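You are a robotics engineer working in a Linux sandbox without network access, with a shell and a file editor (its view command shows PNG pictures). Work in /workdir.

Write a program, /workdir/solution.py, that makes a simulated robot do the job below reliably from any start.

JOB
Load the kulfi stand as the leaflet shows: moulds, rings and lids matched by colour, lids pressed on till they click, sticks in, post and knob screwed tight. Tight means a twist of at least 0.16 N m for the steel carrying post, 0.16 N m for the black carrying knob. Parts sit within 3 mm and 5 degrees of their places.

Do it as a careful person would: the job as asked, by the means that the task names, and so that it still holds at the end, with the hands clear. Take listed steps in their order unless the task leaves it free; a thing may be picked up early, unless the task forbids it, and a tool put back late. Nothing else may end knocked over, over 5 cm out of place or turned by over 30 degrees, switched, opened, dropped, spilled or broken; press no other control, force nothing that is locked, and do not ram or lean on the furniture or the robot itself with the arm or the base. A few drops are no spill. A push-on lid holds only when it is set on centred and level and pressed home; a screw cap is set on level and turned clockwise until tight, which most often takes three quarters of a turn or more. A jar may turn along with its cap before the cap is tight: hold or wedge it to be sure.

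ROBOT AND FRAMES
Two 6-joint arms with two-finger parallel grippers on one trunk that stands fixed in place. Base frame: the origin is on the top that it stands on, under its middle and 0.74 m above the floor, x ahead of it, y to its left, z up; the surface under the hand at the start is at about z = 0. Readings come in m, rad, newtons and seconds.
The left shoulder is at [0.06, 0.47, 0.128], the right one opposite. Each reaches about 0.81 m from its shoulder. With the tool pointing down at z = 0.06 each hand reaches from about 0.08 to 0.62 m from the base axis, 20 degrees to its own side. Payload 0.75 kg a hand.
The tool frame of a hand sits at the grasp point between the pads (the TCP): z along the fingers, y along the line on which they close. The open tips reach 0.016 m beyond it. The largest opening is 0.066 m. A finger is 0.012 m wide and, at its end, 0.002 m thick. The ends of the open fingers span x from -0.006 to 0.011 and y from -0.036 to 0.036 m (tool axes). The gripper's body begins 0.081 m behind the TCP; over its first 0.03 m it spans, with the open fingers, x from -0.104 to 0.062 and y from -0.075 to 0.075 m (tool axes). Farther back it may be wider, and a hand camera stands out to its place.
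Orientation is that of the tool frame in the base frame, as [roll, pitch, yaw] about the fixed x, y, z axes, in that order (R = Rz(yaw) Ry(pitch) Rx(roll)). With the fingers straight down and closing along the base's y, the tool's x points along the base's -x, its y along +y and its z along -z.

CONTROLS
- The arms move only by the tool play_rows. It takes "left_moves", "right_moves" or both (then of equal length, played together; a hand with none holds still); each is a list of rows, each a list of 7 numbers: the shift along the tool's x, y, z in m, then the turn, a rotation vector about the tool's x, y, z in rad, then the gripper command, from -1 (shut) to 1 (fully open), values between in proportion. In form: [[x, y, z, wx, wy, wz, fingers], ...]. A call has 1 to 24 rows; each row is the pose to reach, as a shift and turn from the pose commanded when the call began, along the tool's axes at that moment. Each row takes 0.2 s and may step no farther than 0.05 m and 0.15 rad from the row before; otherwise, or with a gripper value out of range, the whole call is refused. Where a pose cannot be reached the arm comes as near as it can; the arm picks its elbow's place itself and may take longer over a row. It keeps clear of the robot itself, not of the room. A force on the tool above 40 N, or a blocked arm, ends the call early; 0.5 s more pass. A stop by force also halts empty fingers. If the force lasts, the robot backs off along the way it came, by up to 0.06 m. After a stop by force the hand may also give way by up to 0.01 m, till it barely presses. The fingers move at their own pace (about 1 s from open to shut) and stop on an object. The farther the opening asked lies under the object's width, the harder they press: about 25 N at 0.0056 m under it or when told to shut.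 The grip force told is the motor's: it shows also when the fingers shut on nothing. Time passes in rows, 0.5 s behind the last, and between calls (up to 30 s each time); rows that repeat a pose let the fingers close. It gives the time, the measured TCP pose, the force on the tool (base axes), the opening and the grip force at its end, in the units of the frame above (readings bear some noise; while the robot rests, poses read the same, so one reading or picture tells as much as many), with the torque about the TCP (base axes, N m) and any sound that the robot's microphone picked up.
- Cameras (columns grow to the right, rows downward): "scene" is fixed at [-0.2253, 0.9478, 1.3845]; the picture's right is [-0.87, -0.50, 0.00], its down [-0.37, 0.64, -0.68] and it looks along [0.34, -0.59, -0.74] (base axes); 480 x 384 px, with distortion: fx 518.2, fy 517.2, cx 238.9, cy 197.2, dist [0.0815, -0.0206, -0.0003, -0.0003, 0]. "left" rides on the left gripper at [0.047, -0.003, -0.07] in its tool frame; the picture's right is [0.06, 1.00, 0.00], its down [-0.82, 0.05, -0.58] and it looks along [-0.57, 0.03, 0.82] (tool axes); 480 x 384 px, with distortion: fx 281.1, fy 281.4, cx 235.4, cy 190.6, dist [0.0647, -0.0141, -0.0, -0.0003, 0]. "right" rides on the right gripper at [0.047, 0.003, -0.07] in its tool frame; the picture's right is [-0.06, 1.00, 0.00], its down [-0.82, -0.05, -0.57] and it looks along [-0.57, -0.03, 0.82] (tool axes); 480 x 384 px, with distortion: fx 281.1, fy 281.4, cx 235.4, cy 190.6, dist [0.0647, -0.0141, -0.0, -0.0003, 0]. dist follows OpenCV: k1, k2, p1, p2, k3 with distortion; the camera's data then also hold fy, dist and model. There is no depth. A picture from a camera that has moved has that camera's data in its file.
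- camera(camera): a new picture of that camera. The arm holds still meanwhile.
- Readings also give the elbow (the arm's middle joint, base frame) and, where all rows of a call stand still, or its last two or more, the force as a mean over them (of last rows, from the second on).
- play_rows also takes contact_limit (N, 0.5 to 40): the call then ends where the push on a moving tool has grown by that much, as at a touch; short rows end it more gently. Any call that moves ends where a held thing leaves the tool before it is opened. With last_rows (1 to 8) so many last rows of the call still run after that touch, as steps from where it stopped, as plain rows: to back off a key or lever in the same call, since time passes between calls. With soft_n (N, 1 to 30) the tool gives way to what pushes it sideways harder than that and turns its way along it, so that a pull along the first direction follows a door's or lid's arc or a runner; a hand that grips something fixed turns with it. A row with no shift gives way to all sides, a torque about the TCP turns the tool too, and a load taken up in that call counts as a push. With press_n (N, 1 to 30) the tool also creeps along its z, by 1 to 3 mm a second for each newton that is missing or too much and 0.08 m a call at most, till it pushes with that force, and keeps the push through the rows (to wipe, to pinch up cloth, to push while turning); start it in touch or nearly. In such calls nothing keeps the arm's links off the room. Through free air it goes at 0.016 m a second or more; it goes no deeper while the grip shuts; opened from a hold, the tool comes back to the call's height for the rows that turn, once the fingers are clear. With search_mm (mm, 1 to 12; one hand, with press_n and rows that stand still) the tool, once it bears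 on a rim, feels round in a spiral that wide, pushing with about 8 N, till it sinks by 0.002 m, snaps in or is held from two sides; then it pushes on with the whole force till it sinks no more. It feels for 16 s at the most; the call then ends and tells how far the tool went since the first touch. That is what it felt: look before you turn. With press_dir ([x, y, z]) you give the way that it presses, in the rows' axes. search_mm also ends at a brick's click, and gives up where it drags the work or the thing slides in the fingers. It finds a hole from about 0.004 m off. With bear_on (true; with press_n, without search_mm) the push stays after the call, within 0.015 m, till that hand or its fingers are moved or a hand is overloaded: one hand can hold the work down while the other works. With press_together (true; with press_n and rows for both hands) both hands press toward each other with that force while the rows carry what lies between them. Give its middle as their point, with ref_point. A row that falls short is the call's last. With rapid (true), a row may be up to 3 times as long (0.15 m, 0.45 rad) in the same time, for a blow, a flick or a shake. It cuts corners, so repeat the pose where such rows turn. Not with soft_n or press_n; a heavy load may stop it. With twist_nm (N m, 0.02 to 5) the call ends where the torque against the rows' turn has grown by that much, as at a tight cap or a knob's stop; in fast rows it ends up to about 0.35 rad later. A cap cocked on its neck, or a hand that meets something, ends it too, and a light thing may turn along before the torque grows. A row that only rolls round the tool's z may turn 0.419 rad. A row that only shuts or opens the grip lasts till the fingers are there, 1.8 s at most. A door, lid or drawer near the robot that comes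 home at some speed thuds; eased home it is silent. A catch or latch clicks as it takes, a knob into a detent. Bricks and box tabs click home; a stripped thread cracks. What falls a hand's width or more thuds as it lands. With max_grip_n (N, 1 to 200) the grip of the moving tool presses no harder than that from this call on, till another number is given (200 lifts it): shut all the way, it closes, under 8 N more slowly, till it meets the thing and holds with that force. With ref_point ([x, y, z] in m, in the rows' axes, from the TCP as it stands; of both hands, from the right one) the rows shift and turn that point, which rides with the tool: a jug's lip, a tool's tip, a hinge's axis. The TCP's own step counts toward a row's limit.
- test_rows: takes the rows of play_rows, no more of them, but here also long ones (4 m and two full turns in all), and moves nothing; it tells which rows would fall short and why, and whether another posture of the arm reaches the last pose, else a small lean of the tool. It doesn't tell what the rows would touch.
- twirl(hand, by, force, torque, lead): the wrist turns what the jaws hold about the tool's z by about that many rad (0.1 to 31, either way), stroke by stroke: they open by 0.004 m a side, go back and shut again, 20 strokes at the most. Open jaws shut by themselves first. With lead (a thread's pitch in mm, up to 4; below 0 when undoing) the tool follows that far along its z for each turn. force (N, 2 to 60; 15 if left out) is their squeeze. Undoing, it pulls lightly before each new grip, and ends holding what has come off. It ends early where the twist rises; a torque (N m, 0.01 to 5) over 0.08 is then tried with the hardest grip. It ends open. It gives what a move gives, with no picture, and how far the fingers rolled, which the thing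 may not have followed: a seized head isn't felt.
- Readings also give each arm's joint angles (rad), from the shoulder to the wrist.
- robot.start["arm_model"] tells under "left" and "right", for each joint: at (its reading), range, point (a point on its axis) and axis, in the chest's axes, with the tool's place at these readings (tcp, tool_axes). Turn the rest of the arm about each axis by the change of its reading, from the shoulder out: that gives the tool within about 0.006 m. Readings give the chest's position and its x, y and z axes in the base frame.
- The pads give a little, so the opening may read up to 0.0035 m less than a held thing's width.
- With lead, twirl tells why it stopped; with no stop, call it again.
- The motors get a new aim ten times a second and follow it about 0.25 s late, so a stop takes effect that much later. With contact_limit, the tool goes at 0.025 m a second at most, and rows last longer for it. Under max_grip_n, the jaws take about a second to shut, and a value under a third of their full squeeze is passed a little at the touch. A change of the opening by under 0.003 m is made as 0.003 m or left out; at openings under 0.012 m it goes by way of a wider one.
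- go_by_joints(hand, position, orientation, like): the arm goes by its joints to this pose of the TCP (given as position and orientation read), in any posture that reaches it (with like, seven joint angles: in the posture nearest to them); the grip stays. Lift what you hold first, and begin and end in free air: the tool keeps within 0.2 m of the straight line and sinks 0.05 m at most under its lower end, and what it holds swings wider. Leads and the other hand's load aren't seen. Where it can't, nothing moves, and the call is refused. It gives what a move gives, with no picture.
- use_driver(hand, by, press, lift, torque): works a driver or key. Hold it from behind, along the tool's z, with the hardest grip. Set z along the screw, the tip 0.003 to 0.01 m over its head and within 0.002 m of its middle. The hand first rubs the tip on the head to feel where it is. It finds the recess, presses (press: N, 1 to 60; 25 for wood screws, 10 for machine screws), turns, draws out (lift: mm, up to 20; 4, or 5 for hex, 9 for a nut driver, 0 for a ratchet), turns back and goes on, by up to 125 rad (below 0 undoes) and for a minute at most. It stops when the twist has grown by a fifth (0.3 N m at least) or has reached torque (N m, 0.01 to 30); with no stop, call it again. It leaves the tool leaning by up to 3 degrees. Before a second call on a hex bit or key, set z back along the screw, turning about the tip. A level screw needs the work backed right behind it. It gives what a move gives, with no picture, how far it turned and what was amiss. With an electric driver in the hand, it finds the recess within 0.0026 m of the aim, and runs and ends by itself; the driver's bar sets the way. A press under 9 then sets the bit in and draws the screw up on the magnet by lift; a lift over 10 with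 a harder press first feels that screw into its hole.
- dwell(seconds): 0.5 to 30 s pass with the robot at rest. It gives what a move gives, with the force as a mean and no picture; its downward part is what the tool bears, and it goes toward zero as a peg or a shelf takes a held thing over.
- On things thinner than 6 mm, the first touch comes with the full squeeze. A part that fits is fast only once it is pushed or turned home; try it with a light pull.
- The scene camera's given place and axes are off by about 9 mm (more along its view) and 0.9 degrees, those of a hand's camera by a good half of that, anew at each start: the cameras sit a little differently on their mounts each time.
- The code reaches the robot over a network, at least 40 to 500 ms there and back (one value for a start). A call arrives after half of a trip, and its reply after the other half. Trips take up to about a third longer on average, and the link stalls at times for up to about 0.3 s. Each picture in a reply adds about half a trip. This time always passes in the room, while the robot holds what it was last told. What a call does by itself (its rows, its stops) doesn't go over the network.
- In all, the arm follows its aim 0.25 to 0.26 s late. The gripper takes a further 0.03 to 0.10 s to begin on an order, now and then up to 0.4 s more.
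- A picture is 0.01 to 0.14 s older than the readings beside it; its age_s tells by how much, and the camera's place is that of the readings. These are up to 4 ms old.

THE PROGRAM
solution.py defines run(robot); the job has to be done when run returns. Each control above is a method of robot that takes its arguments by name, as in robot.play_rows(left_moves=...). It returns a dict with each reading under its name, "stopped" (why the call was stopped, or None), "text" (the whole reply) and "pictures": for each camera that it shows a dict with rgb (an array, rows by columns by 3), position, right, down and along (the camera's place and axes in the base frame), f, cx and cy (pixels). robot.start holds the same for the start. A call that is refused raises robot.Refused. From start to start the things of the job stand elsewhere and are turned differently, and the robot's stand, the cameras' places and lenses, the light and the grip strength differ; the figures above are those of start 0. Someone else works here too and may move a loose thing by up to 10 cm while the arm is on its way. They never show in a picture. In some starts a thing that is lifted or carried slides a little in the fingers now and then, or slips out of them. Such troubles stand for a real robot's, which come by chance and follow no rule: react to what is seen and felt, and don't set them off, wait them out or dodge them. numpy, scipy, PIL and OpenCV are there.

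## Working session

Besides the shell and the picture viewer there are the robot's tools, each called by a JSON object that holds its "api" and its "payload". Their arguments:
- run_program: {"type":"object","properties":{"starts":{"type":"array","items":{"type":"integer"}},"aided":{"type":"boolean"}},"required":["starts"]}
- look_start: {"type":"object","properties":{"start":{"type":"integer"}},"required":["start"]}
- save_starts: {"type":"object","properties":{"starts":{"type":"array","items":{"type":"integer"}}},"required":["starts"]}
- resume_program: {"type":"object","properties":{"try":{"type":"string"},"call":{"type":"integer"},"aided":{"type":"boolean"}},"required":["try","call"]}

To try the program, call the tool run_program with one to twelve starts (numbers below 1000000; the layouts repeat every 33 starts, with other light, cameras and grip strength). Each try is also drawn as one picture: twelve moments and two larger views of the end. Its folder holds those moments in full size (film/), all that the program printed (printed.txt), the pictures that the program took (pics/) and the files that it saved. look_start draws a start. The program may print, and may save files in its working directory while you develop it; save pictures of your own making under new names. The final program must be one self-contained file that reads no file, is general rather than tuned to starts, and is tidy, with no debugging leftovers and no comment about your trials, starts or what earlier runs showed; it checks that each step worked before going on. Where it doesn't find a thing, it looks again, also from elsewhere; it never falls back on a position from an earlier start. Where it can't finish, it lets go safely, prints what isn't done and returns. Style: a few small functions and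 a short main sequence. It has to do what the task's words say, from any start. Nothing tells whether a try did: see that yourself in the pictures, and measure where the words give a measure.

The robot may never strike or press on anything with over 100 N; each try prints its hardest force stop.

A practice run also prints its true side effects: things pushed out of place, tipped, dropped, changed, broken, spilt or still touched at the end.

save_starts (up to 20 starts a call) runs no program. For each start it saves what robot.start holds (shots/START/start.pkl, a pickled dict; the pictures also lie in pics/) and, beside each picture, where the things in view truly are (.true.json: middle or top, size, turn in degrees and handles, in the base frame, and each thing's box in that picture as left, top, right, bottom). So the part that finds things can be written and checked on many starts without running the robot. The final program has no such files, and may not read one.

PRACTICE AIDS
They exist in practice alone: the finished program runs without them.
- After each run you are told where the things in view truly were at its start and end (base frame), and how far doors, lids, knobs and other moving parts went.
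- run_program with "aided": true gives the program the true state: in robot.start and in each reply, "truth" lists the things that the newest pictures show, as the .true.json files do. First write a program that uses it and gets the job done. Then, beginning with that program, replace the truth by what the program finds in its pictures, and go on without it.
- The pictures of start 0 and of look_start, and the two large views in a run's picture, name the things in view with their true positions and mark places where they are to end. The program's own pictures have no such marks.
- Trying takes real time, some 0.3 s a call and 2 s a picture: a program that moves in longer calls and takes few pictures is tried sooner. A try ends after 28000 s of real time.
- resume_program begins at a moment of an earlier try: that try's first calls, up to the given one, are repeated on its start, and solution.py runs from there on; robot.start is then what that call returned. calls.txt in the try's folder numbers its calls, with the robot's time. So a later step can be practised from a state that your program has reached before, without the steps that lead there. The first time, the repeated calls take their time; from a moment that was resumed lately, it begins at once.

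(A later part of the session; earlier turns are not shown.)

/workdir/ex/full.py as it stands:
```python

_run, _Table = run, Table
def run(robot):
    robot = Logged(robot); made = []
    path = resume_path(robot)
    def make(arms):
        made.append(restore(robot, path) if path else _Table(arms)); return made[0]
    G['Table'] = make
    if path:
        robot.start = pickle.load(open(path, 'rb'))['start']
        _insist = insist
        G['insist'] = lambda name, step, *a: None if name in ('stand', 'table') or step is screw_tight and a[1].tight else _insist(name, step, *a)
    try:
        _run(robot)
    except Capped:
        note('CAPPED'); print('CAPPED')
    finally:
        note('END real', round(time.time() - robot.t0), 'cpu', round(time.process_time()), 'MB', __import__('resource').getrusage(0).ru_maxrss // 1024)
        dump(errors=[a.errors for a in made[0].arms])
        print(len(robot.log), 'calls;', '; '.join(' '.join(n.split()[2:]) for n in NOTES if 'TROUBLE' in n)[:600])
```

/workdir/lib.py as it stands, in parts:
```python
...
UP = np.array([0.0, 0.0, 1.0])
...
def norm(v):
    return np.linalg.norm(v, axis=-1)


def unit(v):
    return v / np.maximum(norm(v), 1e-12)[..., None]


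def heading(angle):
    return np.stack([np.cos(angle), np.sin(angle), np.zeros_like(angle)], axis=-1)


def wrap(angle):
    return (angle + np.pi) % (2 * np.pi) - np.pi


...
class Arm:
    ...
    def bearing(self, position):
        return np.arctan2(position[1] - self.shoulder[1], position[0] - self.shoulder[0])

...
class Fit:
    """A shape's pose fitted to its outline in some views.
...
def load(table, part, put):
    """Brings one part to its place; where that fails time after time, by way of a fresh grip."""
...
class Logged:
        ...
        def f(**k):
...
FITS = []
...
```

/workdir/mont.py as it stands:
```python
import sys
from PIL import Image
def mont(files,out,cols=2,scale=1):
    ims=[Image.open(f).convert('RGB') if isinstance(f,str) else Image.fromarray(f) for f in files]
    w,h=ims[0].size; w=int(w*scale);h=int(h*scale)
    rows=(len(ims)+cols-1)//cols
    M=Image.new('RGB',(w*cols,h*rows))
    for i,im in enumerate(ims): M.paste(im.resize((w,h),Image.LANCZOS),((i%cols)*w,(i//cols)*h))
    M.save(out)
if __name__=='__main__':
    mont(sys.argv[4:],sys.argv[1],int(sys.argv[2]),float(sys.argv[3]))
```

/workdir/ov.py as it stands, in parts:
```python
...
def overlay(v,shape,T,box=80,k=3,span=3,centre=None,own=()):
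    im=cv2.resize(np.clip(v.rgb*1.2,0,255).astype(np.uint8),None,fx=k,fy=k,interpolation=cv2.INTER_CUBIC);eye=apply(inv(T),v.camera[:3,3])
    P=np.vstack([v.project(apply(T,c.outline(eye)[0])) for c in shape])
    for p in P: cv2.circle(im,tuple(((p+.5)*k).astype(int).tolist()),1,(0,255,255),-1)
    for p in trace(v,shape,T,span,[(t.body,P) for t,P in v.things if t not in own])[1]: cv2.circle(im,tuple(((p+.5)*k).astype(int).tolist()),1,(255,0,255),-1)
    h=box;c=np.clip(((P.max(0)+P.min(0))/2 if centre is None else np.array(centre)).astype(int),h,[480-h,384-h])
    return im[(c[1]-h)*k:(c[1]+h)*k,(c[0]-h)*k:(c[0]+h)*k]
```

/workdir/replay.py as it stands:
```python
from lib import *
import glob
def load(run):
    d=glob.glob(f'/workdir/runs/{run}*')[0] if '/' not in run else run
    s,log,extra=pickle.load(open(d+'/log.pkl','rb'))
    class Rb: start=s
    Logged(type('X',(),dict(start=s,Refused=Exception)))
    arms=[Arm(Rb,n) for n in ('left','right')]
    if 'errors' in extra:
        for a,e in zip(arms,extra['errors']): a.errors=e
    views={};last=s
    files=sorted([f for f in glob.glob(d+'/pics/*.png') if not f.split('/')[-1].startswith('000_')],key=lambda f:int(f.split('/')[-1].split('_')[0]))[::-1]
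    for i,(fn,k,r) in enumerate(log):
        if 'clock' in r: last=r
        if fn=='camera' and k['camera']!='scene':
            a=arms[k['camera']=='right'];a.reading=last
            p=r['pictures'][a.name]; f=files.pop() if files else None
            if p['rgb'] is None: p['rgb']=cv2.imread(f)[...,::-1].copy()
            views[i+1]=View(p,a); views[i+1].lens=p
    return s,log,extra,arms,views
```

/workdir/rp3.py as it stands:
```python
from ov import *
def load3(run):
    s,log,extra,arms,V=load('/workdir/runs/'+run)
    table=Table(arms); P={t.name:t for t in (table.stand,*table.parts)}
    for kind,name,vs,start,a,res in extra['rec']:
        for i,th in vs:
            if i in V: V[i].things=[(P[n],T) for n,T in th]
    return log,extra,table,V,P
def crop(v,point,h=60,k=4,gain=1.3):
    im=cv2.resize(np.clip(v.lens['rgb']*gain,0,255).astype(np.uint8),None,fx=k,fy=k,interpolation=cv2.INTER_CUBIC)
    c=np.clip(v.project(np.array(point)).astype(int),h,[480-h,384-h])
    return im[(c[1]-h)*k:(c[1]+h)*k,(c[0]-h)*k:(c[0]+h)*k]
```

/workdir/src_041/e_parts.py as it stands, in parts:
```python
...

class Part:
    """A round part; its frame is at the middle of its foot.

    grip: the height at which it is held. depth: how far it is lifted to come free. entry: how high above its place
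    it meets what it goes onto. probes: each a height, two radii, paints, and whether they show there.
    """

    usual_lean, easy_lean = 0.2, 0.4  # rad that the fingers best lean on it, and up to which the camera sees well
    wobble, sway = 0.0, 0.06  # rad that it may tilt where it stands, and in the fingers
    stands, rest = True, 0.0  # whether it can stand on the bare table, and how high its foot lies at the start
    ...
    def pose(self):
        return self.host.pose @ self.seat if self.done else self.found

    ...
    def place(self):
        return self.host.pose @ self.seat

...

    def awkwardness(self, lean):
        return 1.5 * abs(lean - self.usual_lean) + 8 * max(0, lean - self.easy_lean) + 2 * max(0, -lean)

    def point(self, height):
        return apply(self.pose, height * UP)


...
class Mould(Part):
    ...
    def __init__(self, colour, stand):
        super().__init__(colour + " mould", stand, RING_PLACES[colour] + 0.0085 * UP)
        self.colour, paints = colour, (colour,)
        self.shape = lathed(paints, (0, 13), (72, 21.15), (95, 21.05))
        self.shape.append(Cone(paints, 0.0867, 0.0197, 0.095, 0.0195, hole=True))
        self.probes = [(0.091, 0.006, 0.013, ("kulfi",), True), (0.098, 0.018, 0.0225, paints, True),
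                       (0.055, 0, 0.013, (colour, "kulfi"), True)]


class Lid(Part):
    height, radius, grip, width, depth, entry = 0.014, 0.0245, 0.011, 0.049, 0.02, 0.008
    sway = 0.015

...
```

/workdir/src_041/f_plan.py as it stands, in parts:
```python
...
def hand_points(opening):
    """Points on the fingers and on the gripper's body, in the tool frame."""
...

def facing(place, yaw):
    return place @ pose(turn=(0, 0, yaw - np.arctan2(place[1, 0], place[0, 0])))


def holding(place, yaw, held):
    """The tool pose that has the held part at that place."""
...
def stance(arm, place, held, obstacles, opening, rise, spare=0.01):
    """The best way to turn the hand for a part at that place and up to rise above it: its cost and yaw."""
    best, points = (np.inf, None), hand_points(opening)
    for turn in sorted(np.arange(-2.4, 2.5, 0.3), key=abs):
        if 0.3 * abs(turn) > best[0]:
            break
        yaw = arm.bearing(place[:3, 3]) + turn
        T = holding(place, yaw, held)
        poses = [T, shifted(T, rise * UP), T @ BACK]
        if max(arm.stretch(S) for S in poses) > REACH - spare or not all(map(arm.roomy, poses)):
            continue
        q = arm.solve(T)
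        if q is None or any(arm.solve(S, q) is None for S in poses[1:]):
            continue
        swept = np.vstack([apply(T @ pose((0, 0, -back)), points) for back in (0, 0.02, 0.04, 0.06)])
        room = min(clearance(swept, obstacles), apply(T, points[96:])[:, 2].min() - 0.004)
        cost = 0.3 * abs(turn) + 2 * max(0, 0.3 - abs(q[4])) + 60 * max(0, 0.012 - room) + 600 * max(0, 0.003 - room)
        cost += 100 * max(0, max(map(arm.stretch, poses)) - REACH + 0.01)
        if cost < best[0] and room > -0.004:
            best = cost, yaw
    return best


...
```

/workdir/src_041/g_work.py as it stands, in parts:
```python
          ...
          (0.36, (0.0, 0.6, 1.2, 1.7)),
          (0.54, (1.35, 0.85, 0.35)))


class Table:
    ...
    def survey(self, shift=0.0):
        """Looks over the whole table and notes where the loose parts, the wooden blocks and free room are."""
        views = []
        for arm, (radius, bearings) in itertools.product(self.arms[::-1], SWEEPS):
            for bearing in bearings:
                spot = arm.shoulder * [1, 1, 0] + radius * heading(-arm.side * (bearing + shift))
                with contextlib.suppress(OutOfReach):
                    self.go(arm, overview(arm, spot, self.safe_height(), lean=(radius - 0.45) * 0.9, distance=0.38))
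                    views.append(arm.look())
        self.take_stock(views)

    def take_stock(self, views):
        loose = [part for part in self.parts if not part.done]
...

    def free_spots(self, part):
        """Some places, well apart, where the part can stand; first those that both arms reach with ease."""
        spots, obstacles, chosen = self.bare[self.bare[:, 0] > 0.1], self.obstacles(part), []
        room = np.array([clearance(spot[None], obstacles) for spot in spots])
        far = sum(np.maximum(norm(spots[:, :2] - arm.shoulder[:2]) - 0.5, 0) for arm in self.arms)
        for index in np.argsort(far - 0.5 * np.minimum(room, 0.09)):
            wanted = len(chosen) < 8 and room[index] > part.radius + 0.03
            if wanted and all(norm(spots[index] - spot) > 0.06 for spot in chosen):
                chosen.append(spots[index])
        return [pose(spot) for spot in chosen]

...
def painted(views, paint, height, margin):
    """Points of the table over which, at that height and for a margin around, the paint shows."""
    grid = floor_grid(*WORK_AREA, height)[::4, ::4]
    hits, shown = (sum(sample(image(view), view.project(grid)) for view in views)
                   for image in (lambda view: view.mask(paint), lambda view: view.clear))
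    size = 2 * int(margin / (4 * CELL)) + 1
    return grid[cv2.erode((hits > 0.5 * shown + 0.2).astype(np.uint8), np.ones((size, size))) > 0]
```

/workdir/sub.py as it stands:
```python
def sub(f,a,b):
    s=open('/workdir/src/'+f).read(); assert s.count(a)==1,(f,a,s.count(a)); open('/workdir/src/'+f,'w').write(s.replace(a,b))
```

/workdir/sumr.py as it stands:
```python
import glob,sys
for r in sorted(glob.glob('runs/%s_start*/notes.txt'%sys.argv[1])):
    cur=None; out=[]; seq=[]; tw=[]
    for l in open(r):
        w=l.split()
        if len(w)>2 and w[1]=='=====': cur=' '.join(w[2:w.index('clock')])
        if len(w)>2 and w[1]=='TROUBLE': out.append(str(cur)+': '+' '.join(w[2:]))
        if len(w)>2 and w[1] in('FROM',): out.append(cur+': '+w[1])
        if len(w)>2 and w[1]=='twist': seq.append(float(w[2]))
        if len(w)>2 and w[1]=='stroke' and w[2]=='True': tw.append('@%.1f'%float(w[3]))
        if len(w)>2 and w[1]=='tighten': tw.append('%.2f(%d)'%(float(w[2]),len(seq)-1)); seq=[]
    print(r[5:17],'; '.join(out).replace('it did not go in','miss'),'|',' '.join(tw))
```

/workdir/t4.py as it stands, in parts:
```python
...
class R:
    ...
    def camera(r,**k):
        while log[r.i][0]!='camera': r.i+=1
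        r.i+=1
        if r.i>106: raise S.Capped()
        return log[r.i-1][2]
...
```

```bash
cd /workdir; python3 sumr.py 041; for s in 410 411; do grep -n -B8 -A8 "lost its load" runs/041_start$s/notes.txt | grep -v "survey\|calib" | tr -s ' ' | cut -c1-200; done; python3 - <<'E'
import pickle
for run in ('041_start410','041_start411','035_start372','031_start249'):
    s,log,extra=pickle.load(open('runs/%s/log.pkl'%run,'rb'))
    for i,(fn,k,r) in enumerate(log):
        if r.get('stopped') and 'held thing' in r['stopped']:
            h='left' if 'left_moves' in k else 'right'
            print(run, r['stopped'][:50], len(k[h+'_moves']),'rows')
            for j in range(i-2,i+2):
                q=log[j][2]; print('  ',j+1,log[j][0],q.get('clock'),q.get(h+'_position'),q.get(h+'_orientation'),q.get(h+'_width'),q.get(h+'_finger_force'),q.get('heard'))
E
```

```text
041_start397 green mould: miss; purple mould: miss; post: miss; knob: it has been moved | @25.3 0.23(1) @37.5 0.23(3)
041_start406 blue lid: it has been moved; yellow lid: miss; post: miss | @25.5 0.24(5) @37.2 0.24(2)
041_start410 blue mould: the left hand met something or lost its load; blue mould: it is nowhere to be seen within reach; blue mould: it is nowhere to be seen within reach; blue mould: it is nowhere to be seen within reach; blue mould: it is nowhere to be seen within reach; blue mould: it is nowhere to be seen within reach; blue mould: it is nowhere to be seen within reach | 
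041_start411 post: the right hand met something or lost its load | @26.4 0.24(6) @37.7 0.33(2)
041_start413 green lid: miss; orange lid: miss; post: miss | @23.7 0.07(12) @24.8 0.23(2) @12.9 @19.8 @24.6 @26.5 @37.4 0.24(6)
041_start414 blue lid: it has been moved; red lid: miss; post: miss; knob: miss | @25.1 0.30(1) @38.2 0.24(1)
041_start415 orange lid: miss; purple lid: miss | @25.4 0.24(11) @37.8 0.30(1)
041_start416 blue lid: miss; blue lid: miss; blue lid: miss; knob: miss | @25.3 0.25(7) @38.8 0.27(1)
041_start420 post: miss | @25.1 0.26(1) @38.4 0.26(3)
041_start424 orange lid: it has been moved | @25.4 0.29(1) @37.8 0.31(1)
041_start427 green lid: miss; yellow lid: it has been moved; post: miss; knob: miss; knob: miss; knob: miss | @25.1 0.29(1) @37.6 0.35(1)
041_start428 green mould: miss | @25.1 0.30(1) @48.4 0.28(12)
19- 87 CHECKPOINT Mould
20- 87 ===== blue mould clock None real 175 cpu 23
21- 87 plan blue mould 0.075 left lean 0.25 turn -0.0 None
22- 89 measure blue mould 114 0.73 [ 1.6 -1.4 -2.4 -0. 0. -0. ] [0.0416 0.1606 0.0006]
23- 91 measure blue mould 113 0.68 [-0.5 -0.2 0.3 -0. 0. -0. ] [0.0411 0.1604 0.0009]
24- 93 settle take [ 0.3 0.6 -1. ]
25- 94 grip 0.0407 32.6
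26- 95 ! play_rows stopped in row 6 (left hand): the held thing left the tool; the commanded pose is now the measured one {}
27: 95 TROUBLE the left hand met something or lost its load
28- 95 ===== blue mould clock 178.9 real 192 cpu 24
29- 95 plan blue mould 0.09 left lean 0.2 turn -0.3 None
30- 97 measure blue mould 0 0.0 [0. 0. 0. 0. 0. 0.] [0.0411 0.1604 0.0009]
343- 576 settle set_down [-0.7 -0.6 0.8]
344- 578 sink [-1.5 3.2 3.4] z 1.4 [-2.3 7.4 2.8]
345- 581 plan post 0.075 right lean 0.05 turn -0.0 None
346- 585 measure post 43 0.9 [ 2.2 2.2 2. -0. -0. -0. ] [ 0.1608 -0.0126 0.002 ]
347- 587 measure post 47 0.98 [ 0.3 0.3 -0.5 0. 0. 0. ] [ 0.161 -0.0123 0.0015]
348- 589 settle take [-0.6 0.3 -0.2]
349- 590 grip 0.0248 32.8
350- 591 ! play_rows stopped in row 4 (right hand): the held thing left the tool; the commanded pose is now the measured one {}
351: 591 TROUBLE the right hand met something or lost its load
352- 591 ===== post clock 995.4 real 964 cpu 65
353- 593 in hand post 10 56 0.85 [ -1.2 -0.3 -25. -9.1 5.8 0. ] w 0.0065
354- 593 stand True 1 126 0.57 [ 0.1 0.4 -0.4 -0.2 0.3 0.4] [ 0.3789 -0.0662 -0.0004] yaw -1.602
355- 596 in hand post 10 52 0.8 [-0. 0. -0.2 1.2 -0.7 -0. ] w 0.0065
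356- 596 stand True 1 228 0.56 [-0.2 -0. -0.7 -0.4 0.8 -1.2] [ 0.3789 -0.066 -0.0007] yaw -1.603
357- 602 settle bring [0.4 0.5 0. ] 12.1
358- 603 sink [-0.8 0.4 1.2] z 65.1 [1.5 0.5 1.7]
359- 604 sink [-2.3 -0.5 1.6] z 59.4 [1.4 0. 1.1]
041_start410 stopped in row 6 (left hand): the held thing left  6 rows
   93 play_rows 174.8 [0.0431, 0.1553, 0.0874] [3.117, 0.277, 1.468] 0.0619 0.0 None
   94 play_rows 176.4 [0.0431, 0.1554, 0.0871] [3.124, 0.278, 1.478] 0.0407 32.6 None
   95 play_rows 178.9 [0.0436, 0.1575, 0.1381] [3.124, 0.27, 1.475] 0.0 25.6 None
   96 play_rows 181.0 [0.0484, 0.1629, 0.175] [3.116, 0.264, 1.485] 0.0616 0.0 None
041_start411 stopped in row 4 (right hand): the held thing left 4 rows
   589 play_rows 992.1 [0.1625, -0.0049, 0.1029] [-3.079, 0.072, -1.735] 0.0461 0.0 None
   590 play_rows 993.6 [0.1625, -0.0053, 0.1019] [-3.075, 0.068, -1.735] 0.0248 32.8 None
   591 play_rows 995.4 [0.163, -0.0056, 0.1281] [-3.072, 0.071, -1.738] 0.0066 32.8 None
   592 play_rows 999.2 [0.3757, -0.076, 0.2794] [-3.091, 0.15, -2.224] 0.0065 32.8 None
035_start372 stopped in row 6 (left hand): the held thing left  6 rows
   212 play_rows 400.0 [0.3915, 0.3192, 0.0912] [3.116, 0.206, 2.654] 0.0617 0.1 None
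   213 play_rows 401.5 [0.3905, 0.3187, 0.0898] [3.112, 0.204, 2.649] 0.0399 33.0 None
   214 play_rows 404.0 [0.3894, 0.3195, 0.1373] [3.114, 0.204, 2.653] 0.0 19.0 None
   215 play_rows 406.7 [0.4015, 0.3187, 0.1742] [3.122, 0.021, 2.677] 0.0614 0.0 None
031_start249 stopped in row 6 (left hand): the held thing left  6 rows
   233 play_rows 411.6 [0.134, 0.237, 0.0834] [-3.114, 0.209, 1.892] 0.0618 0.1 None
   234 play_rows 413.5 [0.1341, 0.2375, 0.0822] [-3.114, 0.209, 1.892] 0.041 30.8 None
   235 play_rows 415.9 [0.1339, 0.2373, 0.1302] [-3.117, 0.211, 1.885] 0.0 24.2 None
   236 play_rows 420.0 [0.1364, 0.2301, 0.1683] [-3.1, 0.021, 1.873] 0.0613 0.0 None
```

```bash
cd /workdir; grep "survey scores blue mould" runs/041_start410/notes.txt | head -5; grep -h "survey scores .* mould " runs/041*/notes.txt runs/035*/notes.txt runs/034*/notes.txt | grep -v stick | sed 's/.*\[//; s/[],].*//' | sort -n | awk '{a[NR]=$1} END{for(i=1;i<=30;i++) printf "%s ",a[i]; print "n",NR}'; cat ov.py | head -50; grep -n "survey \[" runs/041_start410/notes.txt | cut -c1-60 | head -3; cat t13.py
```

```text
  87   survey scores blue mould [0.24]
 143   survey scores blue mould [0.03]
 193   survey scores blue mould [0.03, 0.02]
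 241   survey scores blue mould []
 287   survey scores blue mould [0.03]
      0.03 0.03 0.03 0.03 0.03 0.03 0.03 0.03 0.03 0.03 0.03 0.03 0.07 0.1 0.11 0.11 0.12 0.14 0.15 0.15 0.17 0.17 0.18 0.18 n 324
from replay import *
from mont import mont
def overlay(v,shape,T,box=80,k=3,span=3,centre=None,own=()):
    im=cv2.resize(np.clip(v.rgb*1.2,0,255).astype(np.uint8),None,fx=k,fy=k,interpolation=cv2.INTER_CUBIC);eye=apply(inv(T),v.camera[:3,3])
    P=np.vstack([v.project(apply(T,c.outline(eye)[0])) for c in shape])
    for p in P: cv2.circle(im,tuple(((p+.5)*k).astype(int).tolist()),1,(0,255,255),-1)
    for p in trace(v,shape,T,span,[(t.body,P) for t,P in v.things if t not in own])[1]: cv2.circle(im,tuple(((p+.5)*k).astype(int).tolist()),1,(255,0,255),-1)
    h=box;c=np.clip(((P.max(0)+P.min(0))/2 if centre is None else np.array(centre)).astype(int),h,[480-h,384-h])
    return im[(c[1]-h)*k:(c[1]+h)*k,(c[0]-h)*k:(c[0]+h)*k]
18:  87 survey [('red', [0.265, 0.243]), ('yel', [0.139, 0.3
46: 143 survey [('red', [0.265, 0.243]), ('yel', [0.139, 0.3
66: 193 survey [('red', [0.265, 0.246]), ('yel', [0.139, 0.3
from rp3 import *
import sys
log,extra,table,V,P=load3(sys.argv[1])
ids=[int(a) for a in sys.argv[2:]]
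ims=[]
for i in ids:
    v=V[i]; im=np.clip(v.lens['rgb']*1.2,0,255).astype(np.uint8).copy(); ims.append(im)
while len(ims)%3: ims.append(ims[0]*0)
cv2.imwrite('v/a.png',np.vstack([np.hstack(ims[i:i+3]) for i in range(0,len(ims),3)])[...,::-1])
```

```bash
cd /workdir; python3 - <<'E'
from sub import sub
sub('f_plan.py', '''def facing(place, yaw):
    return place @ pose(turn=(0, 0, yaw - np.arctan2(place[1, 0], place[0, 0])))
''', '''def facing(place, yaw):
    """The place turned about its own axis till its y axis lies across that yaw."""
    x, y, _ = heading(yaw + np.pi / 2) @ place[:3, :3]
    return place @ pose(turn=(0, 0, np.arctan2(-x, y)))
''')
sub('f_plan.py', '''    best, points = (np.inf, None), hand_points(opening)
    for turn in sorted(np.arange(-2.4, 2.5, 0.3), key=abs):
''', '''    best, points, turns = (np.inf, None), hand_points(opening), np.arange(-2.4, 2.5, 0.3)
    if lying(place):
        turns = wrap(np.arctan2(place[1, 2], place[0, 2]) - arm.bearing(place[:3, 3]) + np.array([0, np.pi]))
    for turn in sorted(turns, key=abs):
''')
sub('e_parts.py', '''class Part:
''', '''def lying(place):
    return place is not None and place[2, 2] < 0.5


class Part:
''')
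sub('e_parts.py', '''    def awkwardness(self, lean):
        return 1.5''', '''    def awkwardness(self, lean):
        return 1.5''')
sub('e_parts.py', '''                       (0.055, 0, 0.013, (colour, "kulfi"), True)]
''', '''                       (0.055, 0, 0.013, (colour, "kulfi"), True)]

    @property
    def wobble(self):
        return 0.05 * lying(self.found)
''')
sub('g_work.py', '''        self.take_stock(views)
''', '''        self.take_stock(views)
        return views
''')
sub('g_work.py', '''    def free_spots(self, part):
''', '''    def find_fallen(self, mould, views):
        """Notes where a mould lies on its side, if it does."""
        patch = painted(views, mould.colour, 0.018, 0)
        for thing in (self.stand, self.lids[self.moulds.index(mould)]):
            patch = patch if thing.pose is None else patch[norm(patch - thing.point(0.018)) > thing.radius + 0.01]
        if len(patch) > 8:
            middle, fits = patch[cdist(patch, patch).sum(axis=1).argmin()], []
            views = sorted(views, key=lambda view: -unit(middle - view.camera[:3, 3]) @ view.camera[:3, 2])[:3]
            for yaw in np.arange(12) * np.pi / 6:
                start = pose(middle, (0, 0, yaw)) @ ON_ITS_SIDE
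                fits.append(Fit(views, mould.shape, start, np.array([0, 0.01, 0.01, 0.3, 0, 0]), (12, 8, 5, 3), 0.05))
            fit = max(fits, key=lambda fit: fit.score)
            if fit.share > 0.4 and fit.count > 40:
                mould.found = fit.pose

    def free_spots(self, part):
''')
sub('g_work.py', '''          (0.54, (1.35, 0.85, 0.35)))
''', '''          (0.54, (1.35, 0.85, 0.35)))
ON_ITS_SIDE = pose(turn=(0, 1.458, 0)) @ pose(-0.045 * UP)  # a fallen mould, from the point of its axis 18 mm up
''')
E
./build.sh ex/full.py; cat > t14.py <<'E'
from rp3 import *
import time
log,extra,table,V,P=load3('041_start410')
ids=sorted(V)
notes=[int(l.split()[0]) for l in open('runs/041_start410/notes.txt') if 'survey [' in l]
import pickle
cp=pickle.load(open('runs/041_start410/cp_Mould.pkl','rb'))
for t,x in zip([table.stand]+table.parts,cp['things']): t.found,t.done=x[:2]
m=P['blue mould']; ims=[]
for end in notes[:5]:
    views=[V[i] for i in ids if end-44<i<=end]
    for v in views: v.things=[]
    for name in ('blue mould','orange mould','red mould'):
        m=P[name]; keep=m.found; FITS.clear(); t0=time.time()
        table.find_fallen(m,views)
        print(end,len(views),name,lying(m.found),m.point(0.0475).round(4),m.found[:3,2].round(3),sorted([(round(f.share,2),f.count) for f in FITS])[::-1][:5],round(time.time()-t0,1))
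        if lying(m.found) and len(ims)<6:
            vs=sorted(views, key=lambda view: -unit(m.point(0.05) - view.camera[:3, 3]) @ view.camera[:3, 2])[:3]
            ims+=[overlay(v,m.shape,m.found,60,3) for v in vs]
        m.found=keep
cv2.imwrite('v/a.png',np.vstack([np.hstack(ims[i:i+3]) for i in range(0,len(ims),3)])[...,::-1])
E
python3 t14.py
```

```text
87 22 blue mould False [0.04   0.162  0.0505] [0. 0. 1.] [] 0.0
87 22 orange mould False [0.064  0.3    0.0505] [0. 0. 1.] [(0.33, 68), (0.27, 60), (0.26, 56), (0.22, 59), (0.22, 49)] 0.4
87 22 red mould False [0.265  0.243  0.0505] [0. 0. 1.] [] 0.0
143 22 blue mould True [0.074  0.2254 0.018 ] [0.913 0.392 0.112] [(0.49, 234), (0.49, 229), (0.47, 227), (0.35, 139), (0.33, 132)] 0.6
143 22 orange mould False [0.064  0.3    0.0505] [0. 0. 1.] [(0.34, 66), (0.3, 65), (0.28, 60), (0.19, 41), (0.18, 41)] 0.4
143 22 red mould False [0.265  0.243  0.0505] [0. 0. 1.] [] 0.0
193 22 blue mould True [0.0741 0.226  0.0162] [0.915 0.389 0.112] [(0.5, 261), (0.5, 259), (0.45, 242), (0.29, 166), (0.29, 149)] 0.4
193 22 orange mould False [0.064  0.3    0.0505] [0. 0. 1.] [(0.31, 121), (0.3, 120), (0.25, 98), (0.2, 79), (0.14, 53)] 0.5
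193 22 red mould False [0.265  0.243  0.0505] [0. 0. 1.] [] 0.0
241 22 blue mould True [0.0738 0.226  0.018 ] [0.919 0.378 0.112] [(0.63, 332), (0.57, 301), (0.55, 296), (0.26, 142), (0.25, 133)] 0.7
241 22 orange mould False [0.064  0.3    0.0505] [0. 0. 1.] [(0.32, 72), (0.31, 59), (0.26, 50), (0.24, 51), (0.24, 49)] 0.5
241 22 red mould False [0.265  0.243  0.0505] [0. 0. 1.] [] 0.0
287 22 blue mould True [0.0741 0.2258 0.0183] [0.914 0.397 0.091] [(0.5, 235), (0.5, 235), (0.47, 220), (0.34, 131), (0.31, 123)] 0.7
287 22 orange mould False [0.064  0.3    0.0505] [0. 0. 1.] [(0.35, 62), (0.29, 57), (0.23, 49), (0.22, 47), (0.2, 54)] 0.5
287 22 red mould False [0.265  0.243  0.0505] [0. 0. 1.] [] 0.0
```

```bash
cd /workdir && wc -l src/*.py && diff -r src src_041 | head -200
```

```text
   81 src/a_head.py
  254 src/b_arm.py
  211 src/c_vis.py
  174 src/d_stand.py
  110 src/dev.py
  164 src/e_parts.py
  120 src/f_plan.py
  147 src/g_work.py
  210 src/h_carry.py
  222 src/i_put.py
   48 src/m_main.py
 1741 total
diff -r src/e_parts.py src_041/e_parts.py
15,18d14
< def lying(place):
<     return place is not None and place[2, 2] < 0.5
< 
< 
76,79d71
< 
<     @property
<     def wobble(self):
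<         return 0.05 * lying(self.found)
diff -r src/f_plan.py src_041/f_plan.py
42,44c42
<     """The place turned about its own axis till its y axis lies across that yaw."""
<     x, y, _ = heading(yaw + np.pi / 2) @ place[:3, :3]
<     return place @ pose(turn=(0, 0, np.arctan2(-x, y)))
---
>     return place @ pose(turn=(0, 0, yaw - np.arctan2(place[1, 0], place[0, 0])))
54,57c52,53
<     best, points, turns = (np.inf, None), hand_points(opening), np.arange(-2.4, 2.5, 0.3)
<     if lying(place):
<         turns = wrap(np.arctan2(place[1, 2], place[0, 2]) - arm.bearing(place[:3, 3]) + np.array([0, np.pi]))
<     for turn in sorted(turns, key=abs):
---
>     best, points = (np.inf, None), hand_points(opening)
>     for turn in sorted(np.arange(-2.4, 2.5, 0.3), key=abs):
diff -r src/g_work.py src_041/g_work.py
8d7
< ON_ITS_SIDE = pose(turn=(0, 1.458, 0)) @ pose(-0.045 * UP)  # a fallen mould, from the point of its axis 18 mm up
62d60
<         return views
75,89d72
< 
<     def find_fallen(self, mould, views):
<         """Notes where a mould lies on its side, if it does."""
<         patch = painted(views, mould.colour, 0.018, 0)
<         for thing in (self.stand, self.lids[self.moulds.index(mould)]):
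<             patch = patch if thing.pose is None else patch[norm(patch - thing.point(0.018)) > thing.radius + 0.01]
<         if len(patch) > 8:
<             middle, fits = patch[cdist(patch, patch).sum(axis=1).argmin()], []
<             views = sorted(views, key=lambda view: -unit(middle - view.camera[:3, 3]) @ view.camera[:3, 2])[:3]
<             for yaw in np.arange(12) * np.pi / 6:
<                 start = pose(middle, (0, 0, yaw)) @ ON_ITS_SIDE
<                 fits.append(Fit(views, mould.shape, start, np.array([0, 0.01, 0.01, 0.3, 0, 0]), (12, 8, 5, 3), 0.05))
<             fit = max(fits, key=lambda fit: fit.score)
<             if fit.share > 0.4 and fit.count > 40:
<                 mould.found = fit.pose
```

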